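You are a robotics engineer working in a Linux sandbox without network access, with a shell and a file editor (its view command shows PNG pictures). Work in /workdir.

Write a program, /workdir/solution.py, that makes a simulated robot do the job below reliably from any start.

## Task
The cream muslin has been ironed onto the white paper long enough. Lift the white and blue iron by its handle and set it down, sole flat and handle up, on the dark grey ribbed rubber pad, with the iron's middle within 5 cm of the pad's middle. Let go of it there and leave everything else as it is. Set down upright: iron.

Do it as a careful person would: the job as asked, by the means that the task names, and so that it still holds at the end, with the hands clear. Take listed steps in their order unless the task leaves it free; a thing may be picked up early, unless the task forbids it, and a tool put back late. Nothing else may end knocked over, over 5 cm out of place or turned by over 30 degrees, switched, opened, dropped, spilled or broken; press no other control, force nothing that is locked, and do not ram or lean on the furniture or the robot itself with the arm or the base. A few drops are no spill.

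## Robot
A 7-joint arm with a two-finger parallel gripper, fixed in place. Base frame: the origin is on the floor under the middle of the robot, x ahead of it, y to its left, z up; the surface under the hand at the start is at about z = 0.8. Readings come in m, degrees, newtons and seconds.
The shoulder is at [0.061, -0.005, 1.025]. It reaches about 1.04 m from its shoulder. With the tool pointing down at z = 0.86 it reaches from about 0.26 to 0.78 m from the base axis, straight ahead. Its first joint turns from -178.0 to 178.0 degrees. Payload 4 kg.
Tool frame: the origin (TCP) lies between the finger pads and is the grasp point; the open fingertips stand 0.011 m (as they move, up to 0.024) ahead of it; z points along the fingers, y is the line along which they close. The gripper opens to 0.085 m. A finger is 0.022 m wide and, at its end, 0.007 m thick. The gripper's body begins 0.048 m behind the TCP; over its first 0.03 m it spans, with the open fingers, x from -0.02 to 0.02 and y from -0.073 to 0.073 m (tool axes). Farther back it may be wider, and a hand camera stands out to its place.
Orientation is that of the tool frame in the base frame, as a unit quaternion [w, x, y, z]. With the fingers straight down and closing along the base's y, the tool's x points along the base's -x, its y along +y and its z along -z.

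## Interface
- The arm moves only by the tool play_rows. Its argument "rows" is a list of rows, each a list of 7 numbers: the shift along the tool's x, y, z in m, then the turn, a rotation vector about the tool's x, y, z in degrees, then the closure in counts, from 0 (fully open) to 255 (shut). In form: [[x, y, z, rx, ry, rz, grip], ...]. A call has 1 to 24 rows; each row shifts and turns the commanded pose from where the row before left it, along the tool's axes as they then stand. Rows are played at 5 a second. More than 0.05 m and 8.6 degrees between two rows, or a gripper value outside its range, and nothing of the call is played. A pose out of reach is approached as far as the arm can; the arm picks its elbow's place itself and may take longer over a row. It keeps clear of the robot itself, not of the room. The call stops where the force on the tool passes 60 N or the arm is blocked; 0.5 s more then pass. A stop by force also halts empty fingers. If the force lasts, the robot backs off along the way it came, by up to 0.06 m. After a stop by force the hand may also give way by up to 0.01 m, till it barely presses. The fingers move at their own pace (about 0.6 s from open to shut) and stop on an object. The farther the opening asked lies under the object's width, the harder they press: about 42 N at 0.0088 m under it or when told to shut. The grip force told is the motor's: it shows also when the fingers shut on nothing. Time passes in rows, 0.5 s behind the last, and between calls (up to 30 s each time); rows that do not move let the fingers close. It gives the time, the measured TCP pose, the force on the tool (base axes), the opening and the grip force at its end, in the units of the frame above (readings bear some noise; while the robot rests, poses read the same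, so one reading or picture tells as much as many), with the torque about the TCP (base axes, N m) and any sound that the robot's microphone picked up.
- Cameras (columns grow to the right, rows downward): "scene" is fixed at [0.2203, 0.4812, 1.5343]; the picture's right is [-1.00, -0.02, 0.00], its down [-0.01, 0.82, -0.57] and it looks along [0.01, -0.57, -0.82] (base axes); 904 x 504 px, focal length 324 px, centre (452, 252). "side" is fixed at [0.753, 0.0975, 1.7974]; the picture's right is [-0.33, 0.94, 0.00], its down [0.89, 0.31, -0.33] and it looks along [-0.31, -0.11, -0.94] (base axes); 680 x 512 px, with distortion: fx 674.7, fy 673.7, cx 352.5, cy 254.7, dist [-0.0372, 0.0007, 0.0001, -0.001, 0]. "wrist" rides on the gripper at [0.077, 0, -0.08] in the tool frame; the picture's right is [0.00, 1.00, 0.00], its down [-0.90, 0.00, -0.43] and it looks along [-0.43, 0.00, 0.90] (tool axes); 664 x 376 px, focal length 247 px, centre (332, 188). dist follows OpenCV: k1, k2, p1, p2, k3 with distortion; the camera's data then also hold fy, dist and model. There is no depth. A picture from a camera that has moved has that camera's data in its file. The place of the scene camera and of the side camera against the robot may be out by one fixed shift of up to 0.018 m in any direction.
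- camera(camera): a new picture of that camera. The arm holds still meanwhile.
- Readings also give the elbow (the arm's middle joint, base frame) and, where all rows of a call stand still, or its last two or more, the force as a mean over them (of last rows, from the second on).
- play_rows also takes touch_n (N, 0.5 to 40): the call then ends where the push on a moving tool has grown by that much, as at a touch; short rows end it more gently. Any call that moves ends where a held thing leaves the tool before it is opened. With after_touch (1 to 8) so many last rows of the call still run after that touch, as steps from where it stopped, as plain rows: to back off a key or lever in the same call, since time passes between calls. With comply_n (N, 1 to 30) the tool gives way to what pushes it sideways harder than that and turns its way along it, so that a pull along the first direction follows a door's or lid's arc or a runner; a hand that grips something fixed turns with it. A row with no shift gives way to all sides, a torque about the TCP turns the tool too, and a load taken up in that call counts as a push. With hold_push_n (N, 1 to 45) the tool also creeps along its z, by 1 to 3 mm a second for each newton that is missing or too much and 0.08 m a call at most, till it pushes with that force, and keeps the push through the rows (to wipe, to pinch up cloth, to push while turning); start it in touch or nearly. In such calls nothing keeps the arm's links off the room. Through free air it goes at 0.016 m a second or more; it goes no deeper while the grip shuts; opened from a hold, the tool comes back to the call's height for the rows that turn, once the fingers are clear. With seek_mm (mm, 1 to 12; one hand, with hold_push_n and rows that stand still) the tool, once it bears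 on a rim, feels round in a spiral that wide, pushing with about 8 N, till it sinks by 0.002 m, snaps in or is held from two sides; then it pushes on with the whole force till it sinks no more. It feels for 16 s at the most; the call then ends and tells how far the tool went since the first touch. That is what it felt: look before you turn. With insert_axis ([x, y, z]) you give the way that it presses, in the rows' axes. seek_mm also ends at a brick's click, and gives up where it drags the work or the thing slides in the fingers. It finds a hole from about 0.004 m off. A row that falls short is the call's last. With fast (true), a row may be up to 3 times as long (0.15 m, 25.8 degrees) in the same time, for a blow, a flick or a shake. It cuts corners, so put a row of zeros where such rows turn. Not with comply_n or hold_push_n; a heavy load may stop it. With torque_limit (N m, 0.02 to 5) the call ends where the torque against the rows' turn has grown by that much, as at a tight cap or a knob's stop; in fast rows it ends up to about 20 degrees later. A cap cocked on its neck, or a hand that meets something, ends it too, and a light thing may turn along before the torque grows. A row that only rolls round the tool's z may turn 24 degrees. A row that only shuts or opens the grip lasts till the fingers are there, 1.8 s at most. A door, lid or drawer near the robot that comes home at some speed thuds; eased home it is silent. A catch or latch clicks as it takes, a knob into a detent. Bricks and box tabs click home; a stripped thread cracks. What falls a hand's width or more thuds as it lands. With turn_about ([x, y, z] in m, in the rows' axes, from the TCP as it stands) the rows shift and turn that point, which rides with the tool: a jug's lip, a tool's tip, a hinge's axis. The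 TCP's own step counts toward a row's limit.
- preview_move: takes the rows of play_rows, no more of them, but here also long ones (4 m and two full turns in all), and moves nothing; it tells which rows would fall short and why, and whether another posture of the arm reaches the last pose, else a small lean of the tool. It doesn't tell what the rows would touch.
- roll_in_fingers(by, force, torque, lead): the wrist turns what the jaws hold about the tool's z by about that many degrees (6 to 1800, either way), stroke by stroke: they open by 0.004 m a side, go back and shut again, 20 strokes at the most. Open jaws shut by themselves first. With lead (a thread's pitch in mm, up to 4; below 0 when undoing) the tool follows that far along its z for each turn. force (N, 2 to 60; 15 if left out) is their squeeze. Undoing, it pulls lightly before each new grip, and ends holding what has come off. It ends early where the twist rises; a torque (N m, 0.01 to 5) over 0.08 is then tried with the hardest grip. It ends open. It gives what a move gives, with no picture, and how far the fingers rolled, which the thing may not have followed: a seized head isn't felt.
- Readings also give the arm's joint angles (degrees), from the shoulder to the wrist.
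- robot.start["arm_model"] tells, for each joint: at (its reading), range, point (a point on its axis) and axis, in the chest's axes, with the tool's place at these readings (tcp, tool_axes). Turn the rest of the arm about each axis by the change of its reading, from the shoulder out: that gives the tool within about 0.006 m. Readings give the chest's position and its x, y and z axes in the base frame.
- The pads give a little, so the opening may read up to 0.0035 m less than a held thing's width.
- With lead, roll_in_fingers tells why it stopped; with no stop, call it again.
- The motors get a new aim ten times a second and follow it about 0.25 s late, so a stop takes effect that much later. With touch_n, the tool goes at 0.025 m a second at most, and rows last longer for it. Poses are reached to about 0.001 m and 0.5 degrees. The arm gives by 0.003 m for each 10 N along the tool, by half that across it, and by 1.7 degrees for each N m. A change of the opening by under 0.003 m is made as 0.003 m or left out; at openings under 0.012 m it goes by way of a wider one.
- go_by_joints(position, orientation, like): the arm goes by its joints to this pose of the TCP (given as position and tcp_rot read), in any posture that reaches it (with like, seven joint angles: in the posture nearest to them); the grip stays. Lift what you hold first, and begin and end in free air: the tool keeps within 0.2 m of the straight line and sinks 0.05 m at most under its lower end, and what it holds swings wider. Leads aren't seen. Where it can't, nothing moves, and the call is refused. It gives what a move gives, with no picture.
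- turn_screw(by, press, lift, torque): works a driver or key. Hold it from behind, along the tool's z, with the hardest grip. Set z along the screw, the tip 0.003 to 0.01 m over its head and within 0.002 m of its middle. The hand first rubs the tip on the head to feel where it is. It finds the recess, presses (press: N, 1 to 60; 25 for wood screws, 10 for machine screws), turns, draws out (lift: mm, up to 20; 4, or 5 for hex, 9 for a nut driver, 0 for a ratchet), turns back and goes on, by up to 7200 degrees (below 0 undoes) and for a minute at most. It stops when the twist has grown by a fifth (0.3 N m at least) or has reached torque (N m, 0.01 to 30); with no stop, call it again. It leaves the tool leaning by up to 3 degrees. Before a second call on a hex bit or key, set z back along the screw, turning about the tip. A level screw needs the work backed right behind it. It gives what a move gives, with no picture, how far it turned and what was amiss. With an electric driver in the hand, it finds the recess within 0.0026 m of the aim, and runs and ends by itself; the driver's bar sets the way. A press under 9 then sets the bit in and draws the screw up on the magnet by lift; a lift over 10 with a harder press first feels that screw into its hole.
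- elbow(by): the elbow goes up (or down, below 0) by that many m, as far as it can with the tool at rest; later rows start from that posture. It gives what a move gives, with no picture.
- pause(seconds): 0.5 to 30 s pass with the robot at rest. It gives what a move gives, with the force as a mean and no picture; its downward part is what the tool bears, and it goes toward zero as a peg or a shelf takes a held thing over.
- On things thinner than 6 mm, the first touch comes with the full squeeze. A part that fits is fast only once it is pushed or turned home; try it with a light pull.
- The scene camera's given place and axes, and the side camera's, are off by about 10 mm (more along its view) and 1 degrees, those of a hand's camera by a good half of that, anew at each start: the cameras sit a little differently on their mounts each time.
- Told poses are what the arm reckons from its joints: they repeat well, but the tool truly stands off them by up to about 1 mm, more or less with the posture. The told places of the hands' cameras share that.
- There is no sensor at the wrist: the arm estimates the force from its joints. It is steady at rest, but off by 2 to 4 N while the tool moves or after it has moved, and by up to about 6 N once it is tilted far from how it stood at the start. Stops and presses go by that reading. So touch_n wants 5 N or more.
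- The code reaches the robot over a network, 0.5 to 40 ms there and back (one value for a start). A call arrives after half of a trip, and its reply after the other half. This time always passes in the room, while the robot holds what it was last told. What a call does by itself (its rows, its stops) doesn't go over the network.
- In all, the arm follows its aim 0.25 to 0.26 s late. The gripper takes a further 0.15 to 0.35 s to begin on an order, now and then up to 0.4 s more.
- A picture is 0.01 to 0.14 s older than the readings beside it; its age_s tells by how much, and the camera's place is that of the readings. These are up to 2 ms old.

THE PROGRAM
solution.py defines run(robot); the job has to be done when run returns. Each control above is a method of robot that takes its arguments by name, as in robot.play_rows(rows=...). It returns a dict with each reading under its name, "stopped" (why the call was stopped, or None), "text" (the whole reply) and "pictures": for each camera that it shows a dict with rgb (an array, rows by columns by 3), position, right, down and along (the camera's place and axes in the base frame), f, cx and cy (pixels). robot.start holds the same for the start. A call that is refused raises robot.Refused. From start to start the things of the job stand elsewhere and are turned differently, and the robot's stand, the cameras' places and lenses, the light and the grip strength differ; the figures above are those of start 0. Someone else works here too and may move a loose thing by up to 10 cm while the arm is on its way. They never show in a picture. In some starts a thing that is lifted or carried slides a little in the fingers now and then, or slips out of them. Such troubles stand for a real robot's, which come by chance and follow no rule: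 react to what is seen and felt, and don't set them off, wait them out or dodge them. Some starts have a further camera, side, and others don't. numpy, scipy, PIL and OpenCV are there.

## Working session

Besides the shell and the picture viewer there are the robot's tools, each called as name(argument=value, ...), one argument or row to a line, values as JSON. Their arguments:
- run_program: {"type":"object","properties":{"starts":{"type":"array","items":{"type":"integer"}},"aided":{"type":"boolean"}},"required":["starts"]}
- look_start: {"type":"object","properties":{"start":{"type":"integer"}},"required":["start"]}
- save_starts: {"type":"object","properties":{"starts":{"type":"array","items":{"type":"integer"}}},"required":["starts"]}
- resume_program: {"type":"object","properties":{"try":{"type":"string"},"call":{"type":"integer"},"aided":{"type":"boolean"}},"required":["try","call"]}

Start 0 reads:
time: 0.0
position: [0.4512, -0.0897, 1.1201]
tcp_rot: [0.0, 0.0, 1.0, 0.0]
force: [0.0, 0.0, 0.0]
ft_torque: [0.0, 0.0, 0.0]
opening: 0.0852
grasp_force: 0.1
joint angles: [14.5, 12.8, 36.3, 80.3, -7.5, 89.3, -158.8]
elbow: [0.156, 0.018, 1.4339]
chest position: [0.0001, -0.0, 1.0249]
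chest axes: [[1.0, 0.0, 0.0], [0.0, 1.0, 0.0], [0.0, 0.0, 1.0]]
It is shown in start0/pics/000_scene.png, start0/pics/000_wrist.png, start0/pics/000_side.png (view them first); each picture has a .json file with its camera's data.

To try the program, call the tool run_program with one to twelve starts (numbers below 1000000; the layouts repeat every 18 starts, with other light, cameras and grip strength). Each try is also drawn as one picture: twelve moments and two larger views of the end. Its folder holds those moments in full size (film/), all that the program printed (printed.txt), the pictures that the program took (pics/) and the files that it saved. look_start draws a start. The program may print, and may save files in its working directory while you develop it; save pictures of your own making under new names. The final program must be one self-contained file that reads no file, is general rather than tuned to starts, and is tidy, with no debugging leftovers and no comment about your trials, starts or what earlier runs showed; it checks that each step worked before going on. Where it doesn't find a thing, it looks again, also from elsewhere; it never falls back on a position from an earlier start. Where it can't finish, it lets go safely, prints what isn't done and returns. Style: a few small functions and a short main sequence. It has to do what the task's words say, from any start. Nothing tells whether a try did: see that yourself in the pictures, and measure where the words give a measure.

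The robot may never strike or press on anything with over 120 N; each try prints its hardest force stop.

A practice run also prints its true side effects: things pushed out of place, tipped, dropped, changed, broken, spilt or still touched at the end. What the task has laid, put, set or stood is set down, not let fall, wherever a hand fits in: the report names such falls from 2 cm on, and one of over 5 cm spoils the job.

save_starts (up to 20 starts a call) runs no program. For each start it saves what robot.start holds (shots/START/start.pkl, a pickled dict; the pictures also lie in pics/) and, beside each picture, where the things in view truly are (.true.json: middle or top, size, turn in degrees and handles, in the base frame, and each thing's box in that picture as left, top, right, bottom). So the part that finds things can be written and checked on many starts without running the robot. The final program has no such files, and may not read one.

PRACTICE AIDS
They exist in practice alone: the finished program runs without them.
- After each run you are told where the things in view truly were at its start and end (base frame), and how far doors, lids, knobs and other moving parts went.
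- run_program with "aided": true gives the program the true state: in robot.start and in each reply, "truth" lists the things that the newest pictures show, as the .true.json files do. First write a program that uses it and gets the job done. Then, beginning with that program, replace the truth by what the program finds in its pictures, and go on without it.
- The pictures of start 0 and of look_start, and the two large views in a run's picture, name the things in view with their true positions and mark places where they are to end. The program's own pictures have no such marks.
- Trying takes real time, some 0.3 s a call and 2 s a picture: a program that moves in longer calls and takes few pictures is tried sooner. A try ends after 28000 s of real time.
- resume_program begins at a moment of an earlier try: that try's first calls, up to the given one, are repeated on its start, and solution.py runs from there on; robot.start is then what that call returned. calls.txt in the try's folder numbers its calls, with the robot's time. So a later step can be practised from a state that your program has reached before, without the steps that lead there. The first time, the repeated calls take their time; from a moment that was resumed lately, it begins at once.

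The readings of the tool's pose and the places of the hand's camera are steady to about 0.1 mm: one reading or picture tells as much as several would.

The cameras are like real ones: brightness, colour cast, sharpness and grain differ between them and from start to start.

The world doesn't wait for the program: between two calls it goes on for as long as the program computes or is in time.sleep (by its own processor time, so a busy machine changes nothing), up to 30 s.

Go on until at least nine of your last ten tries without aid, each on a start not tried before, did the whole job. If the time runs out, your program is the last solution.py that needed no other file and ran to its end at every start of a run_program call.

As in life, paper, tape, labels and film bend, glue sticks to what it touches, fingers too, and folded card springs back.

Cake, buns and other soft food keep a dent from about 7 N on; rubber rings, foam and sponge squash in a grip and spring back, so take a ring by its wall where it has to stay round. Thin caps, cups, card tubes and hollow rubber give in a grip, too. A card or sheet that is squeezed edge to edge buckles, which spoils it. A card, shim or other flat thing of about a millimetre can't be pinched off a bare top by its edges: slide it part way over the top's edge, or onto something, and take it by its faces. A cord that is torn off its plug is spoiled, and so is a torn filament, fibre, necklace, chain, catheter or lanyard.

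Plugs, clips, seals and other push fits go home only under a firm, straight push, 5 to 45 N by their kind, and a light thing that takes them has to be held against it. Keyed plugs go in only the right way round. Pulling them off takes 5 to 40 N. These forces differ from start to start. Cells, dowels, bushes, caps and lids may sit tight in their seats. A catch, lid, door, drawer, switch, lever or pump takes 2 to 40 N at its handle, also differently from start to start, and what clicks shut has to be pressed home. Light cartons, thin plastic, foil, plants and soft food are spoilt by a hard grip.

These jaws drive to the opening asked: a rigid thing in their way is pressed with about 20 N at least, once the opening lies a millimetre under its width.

```bash
cd /workdir; ls -laR . | head -50; for f in start0/pics/*.json; do echo $f; cat $f; echo; done; nproc; python3 -c "import cv2, numpy, scipy, sys; print(cv2.__version__, numpy.__version__, scipy.__version__, sys.version)"
```

```text
.:
total 16
drwxr-xr-x  4 agent agent 4096 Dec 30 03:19 .
drwxr-xr-x 22 root  root  4096 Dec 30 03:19 ..
drwxr-xr-x  2 agent agent 4096 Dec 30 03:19 pics
drwxr-xr-x  3 agent agent 4096 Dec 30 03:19 start0

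./pics:
total 8
drwxr-xr-x 2 agent agent 4096 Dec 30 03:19 .
drwxr-xr-x 4 agent agent 4096 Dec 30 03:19 ..

./start0:
total 12
drwxr-xr-x 3 agent agent 4096 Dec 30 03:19 .
drwxr-xr-x 4 agent agent 4096 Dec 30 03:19 ..
drwxr-xr-x 2 agent agent 4096 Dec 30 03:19 pics

./start0/pics:
total 1576
drwxr-xr-x 2 agent agent   4096 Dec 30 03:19 .
drwxr-xr-x 3 agent agent   4096 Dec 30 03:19 ..
-rw-r--r-- 1 agent agent    199 Jan  1  1970 000_scene.json
-rw-r--r-- 1 agent agent 619545 Jan  1  1970 000_scene.png
-rw-r--r-- 1 agent agent    275 Jan  1  1970 000_side.json
-rw-r--r-- 1 agent agent 547320 Jan  1  1970 000_side.png
-rw-r--r-- 1 agent agent    197 Jan  1  1970 000_wrist.json
-rw-r--r-- 1 agent agent 418256 Jan  1  1970 000_wrist.png
start0/pics/000_scene.json
{"position": [0.2203, 0.4812, 1.5343], "right": [-0.9998, -0.0181, 0.0], "down": [-0.0149, 0.8221, -0.5692], "along": [0.0103, -0.5691, -0.8222], "f": 323.7, "cx": 452.0, "cy": 252.0, "age_s": 0.045}
start0/pics/000_side.json
{"position": [0.753, 0.0975, 1.7974], "right": [-0.3275, 0.9448, 0.0], "down": [0.8912, 0.3089, -0.3321], "along": [-0.3138, -0.1088, -0.9432], "f": 674.7, "cx": 352.5, "cy": 254.7, "fy": 673.7, "dist": [-0.0372, 0.0007, 0.0001, -0.001, 0], "model": "radial", "age_s": 0.049}
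start0/pics/000_wrist.json
{"position": [0.3739, -0.0886, 1.2001], "right": [-0.0006, 1.0, -0.0001], "down": [0.9026, 0.0006, 0.4305], "along": [0.4305, 0.0001, -0.9026], "f": 247.2, "cx": 332.0, "cy": 188.0, "age_s": 0.055}
2
4.12.0 2.3.5 1.16.1 3.13.15 (main, Aug  5 2026, 12:25:43) [GCC 15.3.0]
```

View /workdir/start0/pics/000_scene.png

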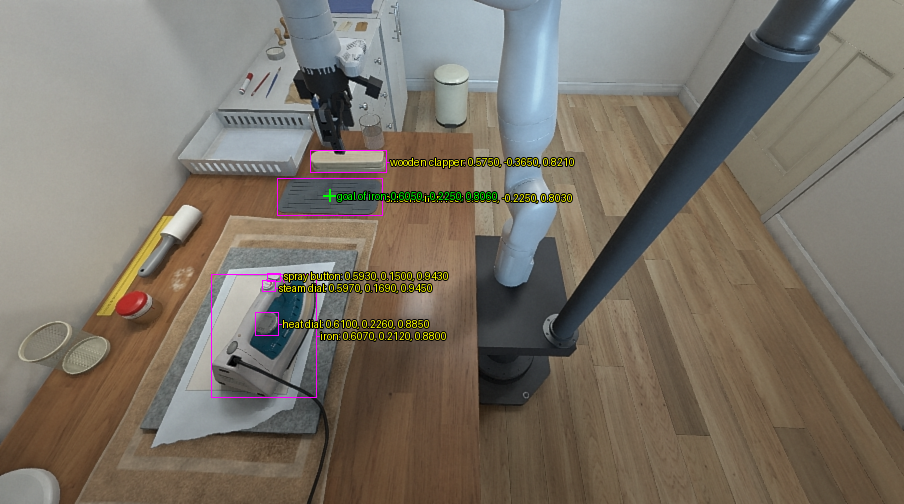

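View /workdir/start0/pics/000_wrist.png

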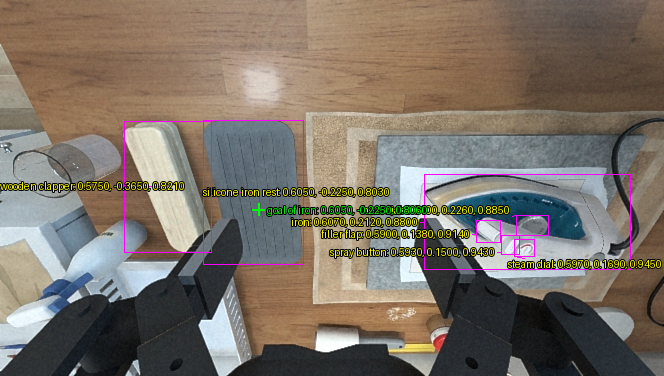

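View /workdir/start0/pics/000_side.png

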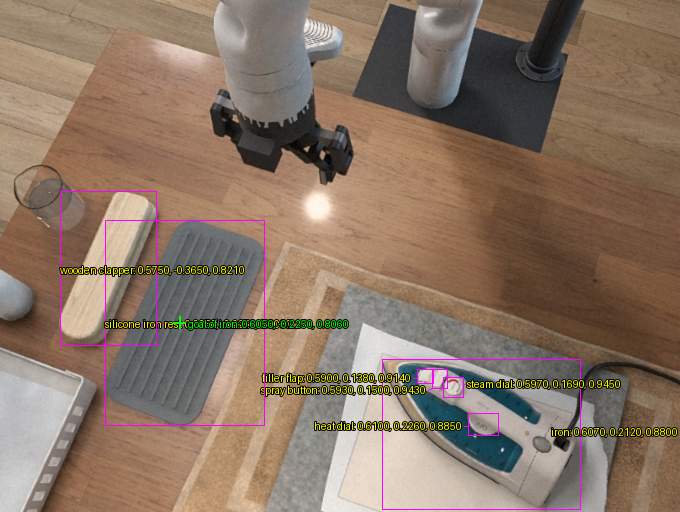

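save_starts(
  starts=[0,1,2,3,4,5,6,7,8,9,10,11,12,13,14,15,16,17],
)

```text
shots/0: start.pkl, pics/000_scene.true.json, pics/000_wrist.true.json, pics/000_side.true.json
shots/1: start.pkl, pics/000_scene.true.json, pics/000_wrist.true.json, pics/000_side.true.json
shots/2: start.pkl, pics/000_scene.true.json, pics/000_wrist.true.json, pics/000_side.true.json
shots/3: start.pkl, pics/000_scene.true.json, pics/000_wrist.true.json, pics/000_side.true.json
shots/4: start.pkl, pics/000_scene.true.json, pics/000_wrist.true.json, pics/000_side.true.json
shots/5: start.pkl, pics/000_scene.true.json, pics/000_wrist.true.json, pics/000_side.true.json
shots/6: start.pkl, pics/000_scene.true.json, pics/000_wrist.true.json, pics/000_side.true.json
shots/7: start.pkl, pics/000_scene.true.json, pics/000_wrist.true.json, pics/000_side.true.json
shots/8: start.pkl, pics/000_scene.true.json, pics/000_wrist.true.json, pics/000_side.true.json
shots/9: start.pkl, pics/000_scene.true.json, pics/000_wrist.true.json, pics/000_side.true.json
shots/10: start.pkl, pics/000_scene.true.json, pics/000_wrist.true.json, pics/000_side.true.json
shots/11: start.pkl, pics/000_scene.true.json, pics/000_wrist.true.json, pics/000_side.true.json
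shots/12: start.pkl, pics/000_scene.true.json, pics/000_wrist.true.json, pics/000_side.true.json
shots/13: start.pkl, pics/000_scene.true.json, pics/000_wrist.true.json, pics/000_side.true.json
shots/14: start.pkl, pics/000_scene.true.json, pics/000_wrist.true.json, pics/000_side.true.json
shots/15: start.pkl, pics/000_scene.true.json, pics/000_wrist.true.json, pics/000_side.true.json
shots/16: start.pkl, pics/000_scene.true.json, pics/000_wrist.true.json, pics/000_side.true.json
shots/17: start.pkl, pics/000_scene.true.json, pics/000_wrist.true.json, pics/000_side.true.json
```

```bash
cd /workdir; ls shots/0 shots/0/pics; cat shots/0/pics/000_scene.true.json; echo; python3 - <<'E'
import pickle, numpy as np
d=pickle.load(open('shots/0/start.pkl','rb'))
for k,v in d.items():
    if k=='pictures':
        for c,p in v.items(): print(c,{kk:(vv if kk!='rgb' else vv.shape) for kk,vv in p.items()})
    else: print(k,':',v)
E
```

```text
shots/0:
pics
start.pkl

shots/0/pics:
000_scene.json
000_scene.png
000_scene.true.json
000_side.json
000_side.png
000_side.true.json
000_wrist.json
000_wrist.png
000_wrist.true.json
{"time_s": 0.0, "things": [{"name": "iron", "centre": [0.607, 0.212, 0.88], "size": [0.283, 0.122, 0.126], "yaw": -102.0, "tilt": 0, "foot_top_z": [0.817, 0.943], "handles": [[0.61, 0.225, 0.93]], "box": [211, 274, 316, 397]}, {"name": "silicone iron rest", "top": [0.605, -0.225, 0.806], "size": [0.15, 0.3], "yaw": -90.0}, {"name": "spray button", "centre": [0.593, 0.15, 0.943], "handles": [[0.593, 0.15, 0.949]], "moves": "slides", "axis": [0.0, 0.0, -1.0], "now": -0.0, "shut_open": [0.0, 0.005], "box": [267, 273, 280, 281]}, {"name": "filler flap", "centre": [0.59, 0.138, 0.914], "handles": [[0.587, 0.126, 0.906]], "moves": "turns", "axis": [-0.98, 0.22, 0.0],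 "pivot": [0.59, 0.137, 0.931], "now": 0.0, "shut_open": [0.0, 125.0]}, {"name": "steam dial", "centre": [0.597, 0.169, 0.945], "handles": [[0.597, 0.169, 0.946]], "moves": "turns", "axis": [0.0, 0.0, 1.0], "pivot": [0.597, 0.169, 0.941], "now": 0.0, "shut_open": [0.0, 120.0], "box": [262, 280, 275, 291]}, {"name": "silicone iron rest", "centre": [0.605, -0.225, 0.803], "size": [0.3, 0.15, 0.007], "yaw": 0.0, "tilt": 0, "foot_top_z": [0.8, 0.807], "box": [277, 178, 382, 215]}, {"name": "wooden clapper", "centre": [0.575, -0.365, 0.821], "size": [0.24, 0.064, 0.042], "yaw": 3.0, "tilt": 0, "foot_top_z": [0.8, 0.842], "box": [310, 150, 386, 172]}, {"name": "heat dial", "centre": [0.61, 0.226, 0.885], "handles": [[0.61, 0.226, 0.885]], "moves": "turns", "axis": [0.0, 0.0, -1.0], "pivot": [0.61, 0.226, 0.881], "now": 0.0, "shut_open": [0.0, 270.0], "box": [255, 312, 278, 335]}]}
stopped : None
text : time: 0.0
position: [0.4512, -0.0897, 1.1201]
tcp_rot: [0.0, 0.0, 1.0, 0.0]
force: [0.0, 0.0, 0.0]
ft_torque: [0.0, 0.0, 0.0]
opening: 0.0852
grasp_force: 0.1
joint angles: [14.5, 12.8, 36.3, 80.3, -7.5, 89.3, -158.8]
elbow: [0.156, 0.018, 1.4339]
chest position: [0.0001, -0.0, 1.0249]
chest axes: [[1.0, 0.0, 0.0], [0.0, 1.0, 0.0], [0.0, 0.0, 1.0]]
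time : 0.0
position : [0.4512, -0.0897, 1.1201]
tcp_rot : [0.0, 0.0, 1.0, 0.0]
force : [0.0, 0.0, 0.0]
ft_torque : [0.0, 0.0, 0.0]
opening : 0.0852
grasp_force : 0.1
joint angles : [14.5, 12.8, 36.3, 80.3, -7.5, 89.3, -158.8]
elbow : [0.156, 0.018, 1.4339]
chest position : [0.0001, -0.0, 1.0249]
chest axes : [[1.0, 0.0, 0.0], [0.0, 1.0, 0.0], [0.0, 0.0, 1.0]]
scene {'position': array([0.2203, 0.4812, 1.5343]), 'right': array([-0.9998, -0.0181,  0.    ]), 'down': array([-0.0149,  0.8221, -0.5692]), 'along': array([ 0.0103, -0.5691, -0.8222]), 'f': 323.7, 'cx': 452.0, 'cy': 252.0, 'age_s': 0.045, 'rgb': (504, 904, 3)}
wrist {'position': array([ 0.3739, -0.0886,  1.2001]), 'right': array([-6.e-04,  1.e+00, -1.e-04]), 'down': array([9.026e-01, 6.000e-04, 4.305e-01]), 'along': array([ 4.305e-01,  1.000e-04, -9.026e-01]), 'f': 247.2, 'cx': 332.0, 'cy': 188.0, 'age_s': 0.055, 'rgb': (376, 664, 3)}
side {'position': array([0.753 , 0.0975, 1.7974]), 'right': array([-0.3275,  0.9448,  0.    ]), 'down': array([ 0.8912,  0.3089, -0.3321]), 'along': array([-0.3138, -0.1088, -0.9432]), 'f': 674.7, 'cx': 352.5, 'cy': 254.7, 'fy': 673.7, 'dist': array([-0.0372,  0.0007,  0.0001, -0.001 ,  0.    ]), 'model': 'radial', 'age_s': 0.049, 'rgb': (512, 680, 3)}
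arm_model : {'at': [14.46, 12.84, 36.27, 80.33, -7.54, 89.26, -158.76], 'range': [[-175.0, 175.0], [-126.0, 126.0], [-175.0, 175.0], [2.0, 145.0], [-175.0, 175.0], [-117.0, 117.0], [-175.0, 175.0]], 'point': [[0.06, 0.0, -0.1284], [0.0613, -0.0052, 0.0], [0.1082, 0.0003, 0.2051], [0.1557, 0.0179, 0.4094], [0.3523, -0.0516, 0.4059], [0.4511, -0.0898, 0.4046], [0.4512, -0.0897, 0.2371]], 'axis': [[0.0, 0.0, 1.0], [-0.2498, 0.9683, 0.0], [-0.2151, -0.0555, -0.975], [0.3571, 0.9248, -0.1314], [-0.9322, 0.3618, 0.0127], [0.3618, 0.9322, -0.0003], [0.0, 0.0003, 1.0]], 'slides': [False, False, False, False, False, False, False], 'tcp': [0.4512, -0.0897, 0.0951], 'tool_axes': [[-1.0, -0.0004, 0.0], [-0.0004, 1.0, -0.0003], [0.0, -0.0003, -1.0]]}
```

```bash
cd /workdir; python3 - <<'E'
import pickle, numpy as np, json, glob
for s in range(18):
    d=pickle.load(open(f'shots/{s}/start.pkl','rb'))
    T={}
    for f in glob.glob(f'shots/{s}/pics/*.true.json'):
        for t in json.load(open(f))['things']:
            if 'centre' in t: T[t['name']]=t
    print(s,d['position'],d['tcp_rot'],d['joint angles'],d['chest position'])
    for n,t in T.items():
        print('    ',n,t['centre'],t.get('size',''),t.get('yaw',''),t.get('foot_top_z',''),t.get('handles',''))
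    for c,p in d['pictures'].items(): print('      ',c,p['position'],p['along'],p['f'],p['rgb'].shape,p.get('dist',''))
E
```

```text
0 [0.4512, -0.0897, 1.1201] [0.0, 0.0, 1.0, 0.0] [14.5, 12.8, 36.3, 80.3, -7.5, 89.3, -158.8] [0.0001, -0.0, 1.0249]
     iron [0.607, 0.212, 0.88] [0.283, 0.122, 0.126] -102.0 [0.817, 0.943] [[0.61, 0.225, 0.93]]
     spray button [0.593, 0.15, 0.943]    [[0.593, 0.15, 0.949]]
     filler flap [0.59, 0.138, 0.914]    [[0.587, 0.126, 0.906]]
     steam dial [0.597, 0.169, 0.945]    [[0.597, 0.169, 0.946]]
     silicone iron rest [0.605, -0.225, 0.803] [0.3, 0.15, 0.007] 0.0 [0.8, 0.807] 
     wooden clapper [0.575, -0.365, 0.821] [0.24, 0.064, 0.042] 3.0 [0.8, 0.842] 
     heat dial [0.61, 0.226, 0.885]    [[0.61, 0.226, 0.885]]
       scene [0.2203 0.4812 1.5343] [ 0.0103 -0.5691 -0.8222] 323.7 (504, 904, 3) 
       wrist [ 0.3739 -0.0886  1.2001] [ 4.305e-01  1.000e-04 -9.026e-01] 247.2 (376, 664, 3) 
       side [0.753  0.0975 1.7974] [-0.3138 -0.1088 -0.9432] 674.7 (512, 680, 3) [-0.0372  0.0007  0.0001 -0.001   0.    ]
1 [0.3992, -0.2281, 1.1366] [0.001, -0.001, 1.0, -0.001] [-16.9, 13.0, 23.1, 75.7, -5.1, 92.2, -140.6] [0.0, -0.0002, 1.0248]
     iron [0.607, 0.112, 0.88] [0.283, 0.122, 0.126] -103.0 [0.817, 0.943] [[0.61, 0.125, 0.93]]
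     spray button [0.593, 0.05, 0.943]    [[0.593, 0.05, 0.949]]
     filler flap [0.59, 0.038, 0.914]    [[0.587, 0.026, 0.906]]
     silicone iron rest [0.605, -0.325, 0.803] [0.3, 0.15, 0.007] 0.0 [0.8, 0.807] 
     steam dial [0.597, 0.069, 0.945]    [[0.597, 0.069, 0.946]]
     wooden clapper [0.575, -0.465, 0.821] [0.24, 0.064, 0.042] 3.0 [0.8, 0.842] 
       scene [0.23   0.6291 1.5379] [ 0.3026 -0.6302 -0.715 ] 358.3 (504, 904, 3) 
       wrist [ 0.3233 -0.2281  1.2169] [ 4.322e-01 -1.000e-04 -9.018e-01] 247.2 (376, 664, 3) 
       side [ 0.6379 -0.0607  1.8188] [-0.136  -0.0142 -0.9906] 674.7 (512, 680, 3) [-0.0372  0.0007  0.0001 -0.001   0.    ]
2 [0.4388, 0.2422, 1.1206] [-0.001, 0.001, 1.0, 0.001] [19.0, 20.3, -20.9, 69.3, 7.0, 91.7, 141.4] [-0.0, -0.0002, 1.0247]
     iron [0.607, 0.162, 0.88] [0.283, 0.122, 0.126] -103.0 [0.817, 0.943] [[0.61, 0.175, 0.93]]
     steam dial [0.597, 0.119, 0.945]    [[0.597, 0.119, 0.946]]
     grey power button [0.627, 0.244, 0.931]    [[0.627, 0.244, 0.935]]
     spray button [0.593, 0.1, 0.943]    [[0.593, 0.1, 0.949]]
     heat dial [0.61, 0.176, 0.885]    [[0.61, 0.176, 0.885]]
     filler flap [0.59, 0.088, 0.914]    [[0.587, 0.076, 0.906]]
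     torn freezer paper [0.659, 0.182, 0.817]    
     cream muslin [0.663, 0.161, 0.817]    
     wool pressing mat [0.65, 0.153, 0.81] [0.432, 0.343, 0.013] -90.0 [0.804, 0.817] 
     towel [0.66, 0.158, 0.802]    
       scene [ 0.0575 -0.622   1.3855] [ 0.2264  0.8447 -0.485 ] 394.0 (504, 904, 3) 
       wrist [0.3621 0.2434 1.201 ] [ 0.4283  0.0017 -0.9037] 247.2 (376, 664, 3) 
       side [ 0.8214 -0.1762  1.7646] [-0.3151  0.1352 -0.9394] 542.5 (512, 680, 3) [-0.0372  0.0007  0.0001 -0.001   0.    ]
3 [0.262, -0.2703, 1.126] [0.0, 0.0, 1.0, 0.0] [-53.0, 3.1, 0.5, 88.6, 0.0, 88.3, -126.6] [0.0002, 0.0001, 1.0248]
     iron [0.607, 0.212, 0.88] [0.283, 0.122, 0.126] -102.0 [0.817, 0.943] [[0.61, 0.225, 0.93]]
     filling cup [0.51, -0.485, 0.847] [0.075, 0.071, 0.095] 90.0 [0.8, 0.895] 
     wooden clapper [0.575, -0.365, 0.821] [0.24, 0.064, 0.042] 3.0 [0.8, 0.842] 
       scene [0.3951 0.6274 1.5379] [-0.1491 -0.6819 -0.7161] 349.4 (504, 904, 3) 
       wrist [ 0.1844 -0.271   1.2065] [ 4.314e-01 -5.000e-04 -9.022e-01] 247.2 (376, 664, 3) 
       side [ 0.6321 -0.005   1.8377] [-0.1611  0.03   -0.9865] 593.7 (512, 680, 3) [-0.0372  0.0007  0.0001 -0.001   0.    ]
4 [0.413, -0.1021, 1.0813] [0.0, 0.0, 1.0, 0.0] [21.4, 8.8, 44.7, 92.6, -6.2, 81.2, -156.0] [0.0001, 0.0001, 1.0248]
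     iron [0.607, 0.112, 0.88] [0.283, 0.122, 0.126] -103.0 [0.817, 0.943] [[0.61, 0.125, 0.93]]
     spray button [0.593, 0.05, 0.943]    [[0.593, 0.05, 0.949]]
     filler flap [0.59, 0.038, 0.914]    [[0.587, 0.026, 0.906]]
     steam dial [0.597, 0.069, 0.945]    [[0.597, 0.069, 0.946]]
     heat dial [0.61, 0.126, 0.885]    [[0.61, 0.126, 0.885]]
     grey power button [0.627, 0.194, 0.931]    [[0.627, 0.194, 0.935]]
     silicone iron rest [0.605, -0.325, 0.803] [0.3, 0.15, 0.007] 0.0 [0.8, 0.807] 
     wool pressing mat [0.65, 0.103, 0.81] [0.432, 0.343, 0.013] -90.0 [0.804, 0.817] 
     cream muslin [0.663, 0.111, 0.817]    
     towel [0.66, 0.108, 0.802]    
     torn freezer paper [0.659, 0.132, 0.817]    
       scene [0.4235 0.6349 1.3838] [ 0.7081 -0.4575 -0.5379] 277.2 (504, 904, 3) 
       wrist [ 0.337  -0.1011  1.1618] [ 4.308e-01 -4.000e-04 -9.024e-01] 247.2 (376, 664, 3) 
       side [0.6482 0.1751 1.7816] [-0.1552 -0.2794 -0.9475] 579.0 (512, 680, 3) [-0.0372  0.0007  0.0001 -0.001   0.    ]
5 [0.4942, -0.2258, 1.0582] [0.0, 0.0, 1.0, 0.0] [-6.2, 26.9, 35.9, 73.1, -15.5, 84.8, -139.5] [-0.0001, -0.0001, 1.0248]
     iron [0.607, 0.162, 0.88] [0.283, 0.122, 0.126] -103.0 [0.817, 0.943] [[0.61, 0.175, 0.93]]
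     silicone iron rest [0.605, -0.275, 0.803] [0.3, 0.15, 0.007] 0.0 [0.8, 0.807] 
     wooden clapper [0.575, -0.415, 0.821] [0.24, 0.064, 0.042] 3.0 [0.8, 0.842] 
     trigger [0.66, -0.507, 0.95]    [[0.658, -0.503, 0.937]]
     filler flap [0.59, 0.088, 0.914]    [[0.587, 0.076, 0.906]]
     spray button [0.593, 0.1, 0.943]    [[0.593, 0.1, 0.949]]
     steam dial [0.597, 0.119, 0.945]    [[0.597, 0.119, 0.946]]
     filling cup [0.51, -0.535, 0.847] [0.075, 0.071, 0.095] 90.0 [0.8, 0.895] 
     water sprayer [0.667, -0.526, 0.897] [0.079, 0.06, 0.195] -70.0 [0.8, 0.995] 
       scene [0.2223 0.6279 1.537 ] [ 0.0695 -0.6681 -0.7409] 361.1 (504, 904, 3) 
       wrist [ 0.4166 -0.2251  1.1386] [ 4.306e-01 -4.000e-04 -9.026e-01] 247.2 (376, 664, 3) 
       side [0.5979 0.1306 1.809 ] [-0.0938 -0.1841 -0.9784] 555.6 (512, 680, 3) [-0.0372  0.0007  0.0001 -0.001   0.    ]
6 [0.4754, -0.2633, 1.0765] [0.0, 0.0, 1.0, 0.0] [-12.8, 26.6, 33.8, 69.5, -14.4, 87.9, -135.8] [0.0, -0.0001, 1.0249]
     iron [0.607, 0.212, 0.88] [0.283, 0.122, 0.126] -103.0 [0.817, 0.943] [[0.61, 0.225, 0.93]]
     wooden clapper [0.575, -0.365, 0.821] [0.24, 0.064, 0.042] 3.0 [0.8, 0.842] 
     trigger [0.66, -0.457, 0.95]    [[0.658, -0.453, 0.937]]
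     silicone iron rest [0.605, -0.225, 0.803] [0.3, 0.15, 0.007] 0.0 [0.8, 0.807] 
     filling cup [0.51, -0.485, 0.847] [0.075, 0.071, 0.095] 90.0 [0.8, 0.895] 
     water sprayer [0.667, -0.476, 0.897] [0.079, 0.06, 0.195] -70.0 [0.8, 0.995] 
     filler flap [0.59, 0.138, 0.914]    [[0.587, 0.126, 0.906]]
     spray button [0.593, 0.15, 0.943]    [[0.593, 0.15, 0.949]]
       scene [0.2181 0.6245 1.5406] [-0.0569 -0.7713 -0.6339] 379.9 (504, 904, 3) 
       wrist [ 0.3999 -0.2629  1.1571] [ 0.4292 -0.0018 -0.9032] 247.2 (376, 664, 3) 
       side [ 0.8369 -0.1205  1.7604] [-0.3306  0.1273 -0.9351] 557.8 (512, 680, 3) [-0.0372  0.0007  0.0001 -0.001   0.    ]
7 [0.3965, -0.1703, 1.1338] [0.002, 0.001, 1.0, 0.0] [-1.4, 8.6, 31.2, 81.9, -4.5, 90.5, -147.8] [-0.0, -0.0002, 1.025]
     iron [0.607, 0.112, 0.88] [0.283, 0.122, 0.126] -103.0 [0.817, 0.943] [[0.61, 0.125, 0.93]]
     spray button [0.593, 0.05, 0.943]    [[0.593, 0.05, 0.949]]
     filler flap [0.59, 0.038, 0.914]    [[0.587, 0.026, 0.906]]
     steam dial [0.597, 0.069, 0.945]    [[0.597, 0.069, 0.946]]
     silicone iron rest [0.605, -0.325, 0.803] [0.3, 0.15, 0.007] 0.0 [0.8, 0.807] 
     heat dial [0.61, 0.126, 0.885]    [[0.61, 0.126, 0.885]]
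       scene [0.4069 0.6232 1.3834] [ 0.2083 -0.8098 -0.5485] 408.3 (504, 904, 3) 
       wrist [ 0.3184 -0.171   1.2142] [ 4.335e-01 -3.000e-04 -9.011e-01] 247.2 (376, 664, 3) 
       side [ 0.7813 -0.1693  1.7859] [-0.2689  0.0986 -0.9581] 563.6 (512, 680, 3) [-0.0372  0.0007  0.0001 -0.001   0.    ]
8 [0.3868, -0.2486, 1.1356] [0.0, 0.0, 1.0, 0.0] [-21.1, 13.3, 22.2, 75.4, -5.0, 92.2, -137.5] [-0.0001, -0.0, 1.0247]
     iron [0.607, 0.162, 0.88] [0.283, 0.122, 0.126] -103.0 [0.817, 0.943] [[0.61, 0.175, 0.93]]
     silicone iron rest [0.605, -0.275, 0.803] [0.3, 0.15, 0.007] 0.0 [0.8, 0.807] 
     wooden clapper [0.575, -0.415, 0.821] [0.24, 0.064, 0.042] 3.0 [0.8, 0.842] 
     trigger [0.66, -0.507, 0.95]    [[0.658, -0.503, 0.937]]
     filling cup [0.51, -0.535, 0.847] [0.075, 0.071, 0.095] 90.0 [0.8, 0.895] 
     spray button [0.593, 0.1, 0.943]    [[0.593, 0.1, 0.949]]
       scene [0.2211 0.6265 1.5384] [ 0.0333 -0.7118 -0.7016] 414.8 (504, 904, 3) 
       wrist [ 0.3113 -0.2477  1.2162] [ 4.302e-01  6.000e-04 -9.027e-01] 247.2 (376, 664, 3) 
       side [ 0.8471 -0.0475  1.7707] [-0.3506  0.0294 -0.9361] 674.7 (512, 680, 3) [-0.0372  0.0007  0.0001 -0.001   0.    ]
9 [0.3767, -0.0044, 1.1284] [0.001, -0.001, 1.0, -0.001] [-113.7, -28.2, -71.8, 89.7, -27.0, 98.6, -140.1] [-0.0001, 0.0001, 1.0249]
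     iron [0.607, 0.112, 0.88] [0.283, 0.122, 0.126] -103.0 [0.817, 0.943] [[0.61, 0.125, 0.93]]
     spray button [0.593, 0.05, 0.943]    [[0.593, 0.05, 0.949]]
     steam dial [0.597, 0.069, 0.945]    [[0.597, 0.069, 0.946]]
     filler flap [0.59, 0.038, 0.914]    [[0.587, 0.026, 0.906]]
     heat dial [0.61, 0.126, 0.885]    [[0.61, 0.126, 0.885]]
     grey power button [0.627, 0.194, 0.931]    [[0.627, 0.194, 0.935]]
     wool pressing mat [0.65, 0.103, 0.81] [0.432, 0.343, 0.013] -90.0 [0.804, 0.817] 
     cream muslin [0.663, 0.111, 0.817]    
     torn freezer paper [0.659, 0.132, 0.817]    
     towel [0.66, 0.108, 0.802]    
       scene [ 0.0626 -0.4769  1.3814] [ 0.3801  0.6957 -0.6095] 359.5 (504, 904, 3) 
       wrist [ 0.3    -0.006   1.2086] [ 4.329e-01 -7.000e-04 -9.015e-01] 247.2 (376, 664, 3) 
       side [ 0.669  -0.2603  1.793 ] [-0.1793  0.162  -0.9704] 487.9 (512, 680, 3) [-0.0372  0.0007  0.0001 -0.001   0.    ]
10 [0.2852, 0.2451, 1.1205] [0.0, 0.0, 1.0, 0.0] [45.3, 2.6, -2.0, 90.2, 0.1, 87.2, 132.7] [0.0002, -0.0001, 1.0249]
     iron [0.607, 0.162, 0.88] [0.283, 0.122, 0.126] -103.0 [0.817, 0.943] [[0.61, 0.175, 0.93]]
     steam dial [0.597, 0.119, 0.945]    [[0.597, 0.119, 0.946]]
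     spray button [0.593, 0.1, 0.943]    [[0.593, 0.1, 0.949]]
     grey power button [0.627, 0.244, 0.931]    [[0.627, 0.244, 0.935]]
     filler flap [0.59, 0.088, 0.914]    [[0.587, 0.076, 0.906]]
     heat dial [0.61, 0.176, 0.885]    [[0.61, 0.176, 0.885]]
       scene [0.401  0.4756 1.3792] [ 0.0306 -0.7379 -0.6742] 380.2 (504, 904, 3) 
       wrist [0.208  0.2442 1.2008] [ 4.302e-01  2.000e-04 -9.028e-01] 247.2 (376, 664, 3) 
       side [ 0.5393 -0.0853  1.8383] [-0.0727  0.0685 -0.995 ] 467.5 (512, 680, 3) [-0.0372  0.0007  0.0001 -0.001   0.    ]
11 [0.4512, -0.0891, 1.0896] [0.0, 0.0, 1.0, 0.0] [16.2, 13.3, 38.1, 85.6, -8.2, 83.9, -158.0] [-0.0, -0.0, 1.0249]
     iron [0.607, 0.112, 0.88] [0.283, 0.122, 0.126] -102.0 [0.817, 0.943] [[0.61, 0.125, 0.93]]
     spray button [0.593, 0.05, 0.943]    [[0.593, 0.05, 0.949]]
     filler flap [0.59, 0.038, 0.914]    [[0.587, 0.026, 0.906]]
     steam dial [0.597, 0.069, 0.945]    [[0.597, 0.069, 0.946]]
     heat dial [0.61, 0.126, 0.885]    [[0.61, 0.126, 0.885]]
     grey power button [0.627, 0.194, 0.931]    [[0.627, 0.194, 0.935]]
     wool pressing mat [0.65, 0.104, 0.81] [0.432, 0.343, 0.013] -90.0 [0.804, 0.817] 
     cream muslin [0.663, 0.111, 0.817]    
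     silicone iron rest [0.605, -0.325, 0.803] [0.3, 0.15, 0.007] 0.0 [0.8, 0.807] 
     towel [0.66, 0.108, 0.802]    
     torn freezer paper [0.659, 0.132, 0.817]    
       scene [0.2361 0.6306 1.3801] [ 0.4866 -0.5845 -0.6493] 410.3 (504, 904, 3) 
       wrist [ 0.3733 -0.0881  1.1702] [ 4.299e-01 -5.000e-04 -9.029e-01] 247.2 (376, 664, 3) 
       side [0.7147 0.1853 1.7679] [-0.2367 -0.3044 -0.9227] 616.0 (512, 680, 3) [-0.0372  0.0007  0.0001 -0.001   0.    ]
12 [0.4594, -0.0182, 1.0813] [0.0, 0.0, 1.0, 0.0] [52.1, 32.6, 92.8, 87.8, -32.6, 93.4, -140.8] [0.0002, -0.0001, 1.0246]
     iron [0.607, 0.162, 0.88] [0.283, 0.122, 0.126] -103.0 [0.817, 0.943] [[0.61, 0.175, 0.93]]
     spray button [0.593, 0.1, 0.943]    [[0.593, 0.1, 0.949]]
     steam dial [0.597, 0.119, 0.945]    [[0.597, 0.119, 0.946]]
     filler flap [0.59, 0.088, 0.914]    [[0.587, 0.076, 0.906]]
     heat dial [0.61, 0.176, 0.885]    [[0.61, 0.176, 0.885]]
     grey power button [0.627, 0.244, 0.931]    [[0.627, 0.244, 0.935]]
     wool pressing mat [0.65, 0.153, 0.81] [0.432, 0.343, 0.013] -90.0 [0.804, 0.817] 
     cream muslin [0.663, 0.161, 0.817]    
     towel [0.66, 0.158, 0.802]    
     torn freezer paper [0.659, 0.182, 0.817]    
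     silicone iron rest [0.605, -0.275, 0.803] [0.3, 0.15, 0.007] 0.0 [0.8, 0.807] 
       scene [0.0591 0.6282 1.3784] [ 0.277  -0.6568 -0.7014] 360.2 (504, 904, 3) 
       wrist [ 0.3816 -0.0172  1.162 ] [ 4.302e-01  6.000e-04 -9.027e-01] 247.2 (376, 664, 3) 
       side [ 0.7287 -0.203   1.7845] [-0.2317  0.1453 -0.9619] 515.9 (512, 680, 3) [-0.0372  0.0007  0.0001 -0.001   0.    ]
13 [0.4448, -0.1162, 1.1367] [0.0, 0.0, 1.0, 0.0] [7.4, 12.6, 32.4, 77.1, -6.7, 92.2, -155.9] [0.0, 0.0, 1.0251]
     iron [0.607, 0.112, 0.88] [0.283, 0.122, 0.126] -103.0 [0.817, 0.943] [[0.61, 0.125, 0.93]]
     spray button [0.593, 0.05, 0.943]    [[0.593, 0.05, 0.949]]
     steam dial [0.597, 0.069, 0.945]    [[0.597, 0.069, 0.946]]
     filler flap [0.59, 0.038, 0.914]    [[0.587, 0.026, 0.906]]
     heat dial [0.61, 0.126, 0.885]    [[0.61, 0.126, 0.885]]
     grey power button [0.627, 0.194, 0.931]    [[0.627, 0.194, 0.935]]
     silicone iron rest [0.605, -0.325, 0.803] [0.3, 0.15, 0.007] 0.0 [0.8, 0.807] 
     wool pressing mat [0.65, 0.103, 0.81] [0.432, 0.343, 0.013] -90.0 [0.804, 0.817] 
     cream muslin [0.663, 0.111, 0.817]    
       scene [0.2373 0.6283 1.5436] [ 0.5233 -0.656  -0.5439] 403.2 (504, 904, 3) 
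       wrist [ 0.3666 -0.1172  1.217 ] [ 4.304e-01  2.000e-04 -9.027e-01] 247.2 (376, 664, 3) 
       side [0.6746 0.0992 1.7975] [-0.1975 -0.2176 -0.9559] 630.6 (512, 680, 3) [-0.0372  0.0007  0.0001 -0.001   0.    ]
14 [0.3628, 0.1005, 1.1464] [0.0, 0.001, 1.0, 0.0] [117.9, -18.3, 76.7, 89.0, 17.8, 95.1, 139.7] [-0.0001, 0.0001, 1.0247]
     iron [0.607, 0.162, 0.88] [0.283, 0.122, 0.126] -102.0 [0.817, 0.943] [[0.61, 0.175, 0.93]]
     spray button [0.593, 0.1, 0.943]    [[0.593, 0.1, 0.949]]
     steam dial [0.597, 0.119, 0.945]    [[0.597, 0.119, 0.946]]
     filler flap [0.59, 0.088, 0.914]    [[0.587, 0.076, 0.906]]
     heat dial [0.61, 0.176, 0.885]    [[0.61, 0.176, 0.885]]
     grey power button [0.627, 0.244, 0.931]    [[0.627, 0.244, 0.935]]
     wool pressing mat [0.65, 0.154, 0.81] [0.432, 0.343, 0.013] -90.0 [0.804, 0.817] 
     cream muslin [0.663, 0.161, 0.817]    
       scene [0.2354 0.6234 1.3893] [ 0.4656 -0.8032 -0.3716] 303.0 (504, 904, 3) 
       wrist [0.2926 0.0996 1.2159] [ 0.4299 -0.0034 -0.9029] 247.2 (376, 664, 3) 
       side [ 0.7055 -0.2842  1.7663] [-0.2221  0.2259 -0.9485] 482.0 (512, 680, 3) [-0.0372  0.0007  0.0001 -0.001   0.    ]
15 [0.4401, -0.2265, 1.0554] [-0.001, 0.0, 1.0, -0.001] [-8.8, 19.7, 31.9, 83.1, -10.3, 80.2, -139.0] [0.0, -0.0, 1.0248]
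     iron [0.607, 0.162, 0.88] [0.283, 0.122, 0.126] -103.0 [0.817, 0.943] [[0.61, 0.175, 0.93]]
     silicone iron rest [0.605, -0.275, 0.803] [0.3, 0.15, 0.007] 0.0 [0.8, 0.807] 
     wooden clapper [0.575, -0.415, 0.821] [0.24, 0.064, 0.042] 3.0 [0.8, 0.842] 
     trigger [0.66, -0.507, 0.95]    [[0.658, -0.503, 0.937]]
     filler flap [0.59, 0.088, 0.914]    [[0.587, 0.076, 0.906]]
     spray button [0.593, 0.1, 0.943]    [[0.593, 0.1, 0.949]]
     filling cup [0.51, -0.535, 0.847] [0.075, 0.071, 0.095] 90.0 [0.8, 0.895] 
     steam dial [0.597, 0.119, 0.945]    [[0.597, 0.119, 0.946]]
     water sprayer [0.667, -0.526, 0.897] [0.079, 0.06, 0.195] -70.0 [0.8, 0.995] 
       scene [0.2218 0.6297 1.5355] [ 0.0551 -0.6151 -0.7865] 384.7 (504, 904, 3) 
       wrist [ 0.3623 -0.226   1.1362] [ 0.4278 -0.0013 -0.9039] 247.2 (376, 664, 3) 
       side [0.6125 0.2733 1.7691] [-0.1121 -0.3256 -0.9388] 547.6 (512, 680, 3) [-0.0372  0.0007  0.0001 -0.001   0.    ]
16 [0.3551, 0.1254, 1.1327] [0.0, 0.001, 1.0, 0.001] [121.9, -17.5, 78.0, 91.4, 17.0, 92.2, 136.2] [0.0, 0.0001, 1.0248]
     iron [0.607, 0.162, 0.88] [0.283, 0.122, 0.126] -103.0 [0.817, 0.943] [[0.61, 0.175, 0.93]]
     spray button [0.593, 0.1, 0.943]    [[0.593, 0.1, 0.949]]
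     steam dial [0.597, 0.119, 0.945]    [[0.597, 0.119, 0.946]]
     filler flap [0.59, 0.088, 0.914]    [[0.587, 0.076, 0.906]]
     grey power button [0.627, 0.244, 0.931]    [[0.627, 0.244, 0.935]]
     heat dial [0.61, 0.176, 0.885]    [[0.61, 0.176, 0.885]]
     wool pressing mat [0.65, 0.153, 0.81] [0.432, 0.343, 0.013] -90.0 [0.804, 0.817] 
     cream muslin [0.663, 0.161, 0.817]    
     torn freezer paper [0.659, 0.182, 0.817]    
       scene [ 0.0723 -0.632   1.3851] [ 0.6738  0.5455 -0.4985] 409.8 (504, 904, 3) 
       wrist [0.2777 0.1238 1.2136] [ 0.429   0.0014 -0.9033] 247.2 (376, 664, 3) 
       side [ 0.681  -0.1188  1.8082] [-0.1802  0.0572 -0.982 ] 600.4 (512, 680, 3) [-0.0372  0.0007  0.0001 -0.001   0.    ]
17 [0.4676, 0.0961, 1.0855] [0.001, 0.001, 1.0, 0.0] [-31.4, 32.5, -78.0, 80.6, 31.7, 91.5, 136.5] [0.0002, 0.0001, 1.0246]
     iron [0.607, 0.162, 0.88] [0.283, 0.122, 0.126] -103.0 [0.817, 0.943] [[0.61, 0.175, 0.93]]
     spray button [0.593, 0.1, 0.943]    [[0.593, 0.1, 0.949]]
     steam dial [0.597, 0.119, 0.945]    [[0.597, 0.119, 0.946]]
     filler flap [0.59, 0.088, 0.914]    [[0.587, 0.076, 0.906]]
     heat dial [0.61, 0.176, 0.885]    [[0.61, 0.176, 0.885]]
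     grey power button [0.627, 0.244, 0.931]    [[0.627, 0.244, 0.935]]
     wool pressing mat [0.65, 0.153, 0.81] [0.432, 0.343, 0.013] -90.0 [0.804, 0.817] 
     cream muslin [0.663, 0.161, 0.817]    
     torn freezer paper [0.659, 0.182, 0.817]    
     towel [0.66, 0.158, 0.802]    
       scene [0.416  0.4799 1.3807] [ 0.484  -0.6081 -0.6293] 317.8 (504, 904, 3) 
       wrist [0.3914 0.0949 1.1659] [ 4.312e-01  4.000e-04 -9.023e-01] 247.2 (376, 664, 3) 
       side [0.492  0.1903 1.7946] [ 0.0164 -0.2439 -0.9697] 510.6 (512, 680, 3) [-0.0372  0.0007  0.0001 -0.001   0.    ]
```

```bash
cd /workdir; mkdir -p tmp; python3 - <<'E'
import cv2, numpy as np
for cam,(w,h) in dict(scene=(640,360),wrist=(640,360),side=(480,360)).items():
  for part in range(2):
    ims=[]
    for s in range(part*9,part*9+9):
        im=cv2.imread(f'shots/{s}/pics/000_{cam}.png')
        im=cv2.resize(im,(w,h),interpolation=cv2.INTER_AREA)
        cv2.putText(im,str(s),(5,25),0,0.9,(0,0,255),2)
        ims.append(im)
    cv2.imwrite(f'tmp/m_{cam}{part}.png',np.vstack([np.hstack(ims[i*3:i*3+3]) for i in range(3)]))
E
```

```text
(no output)
```

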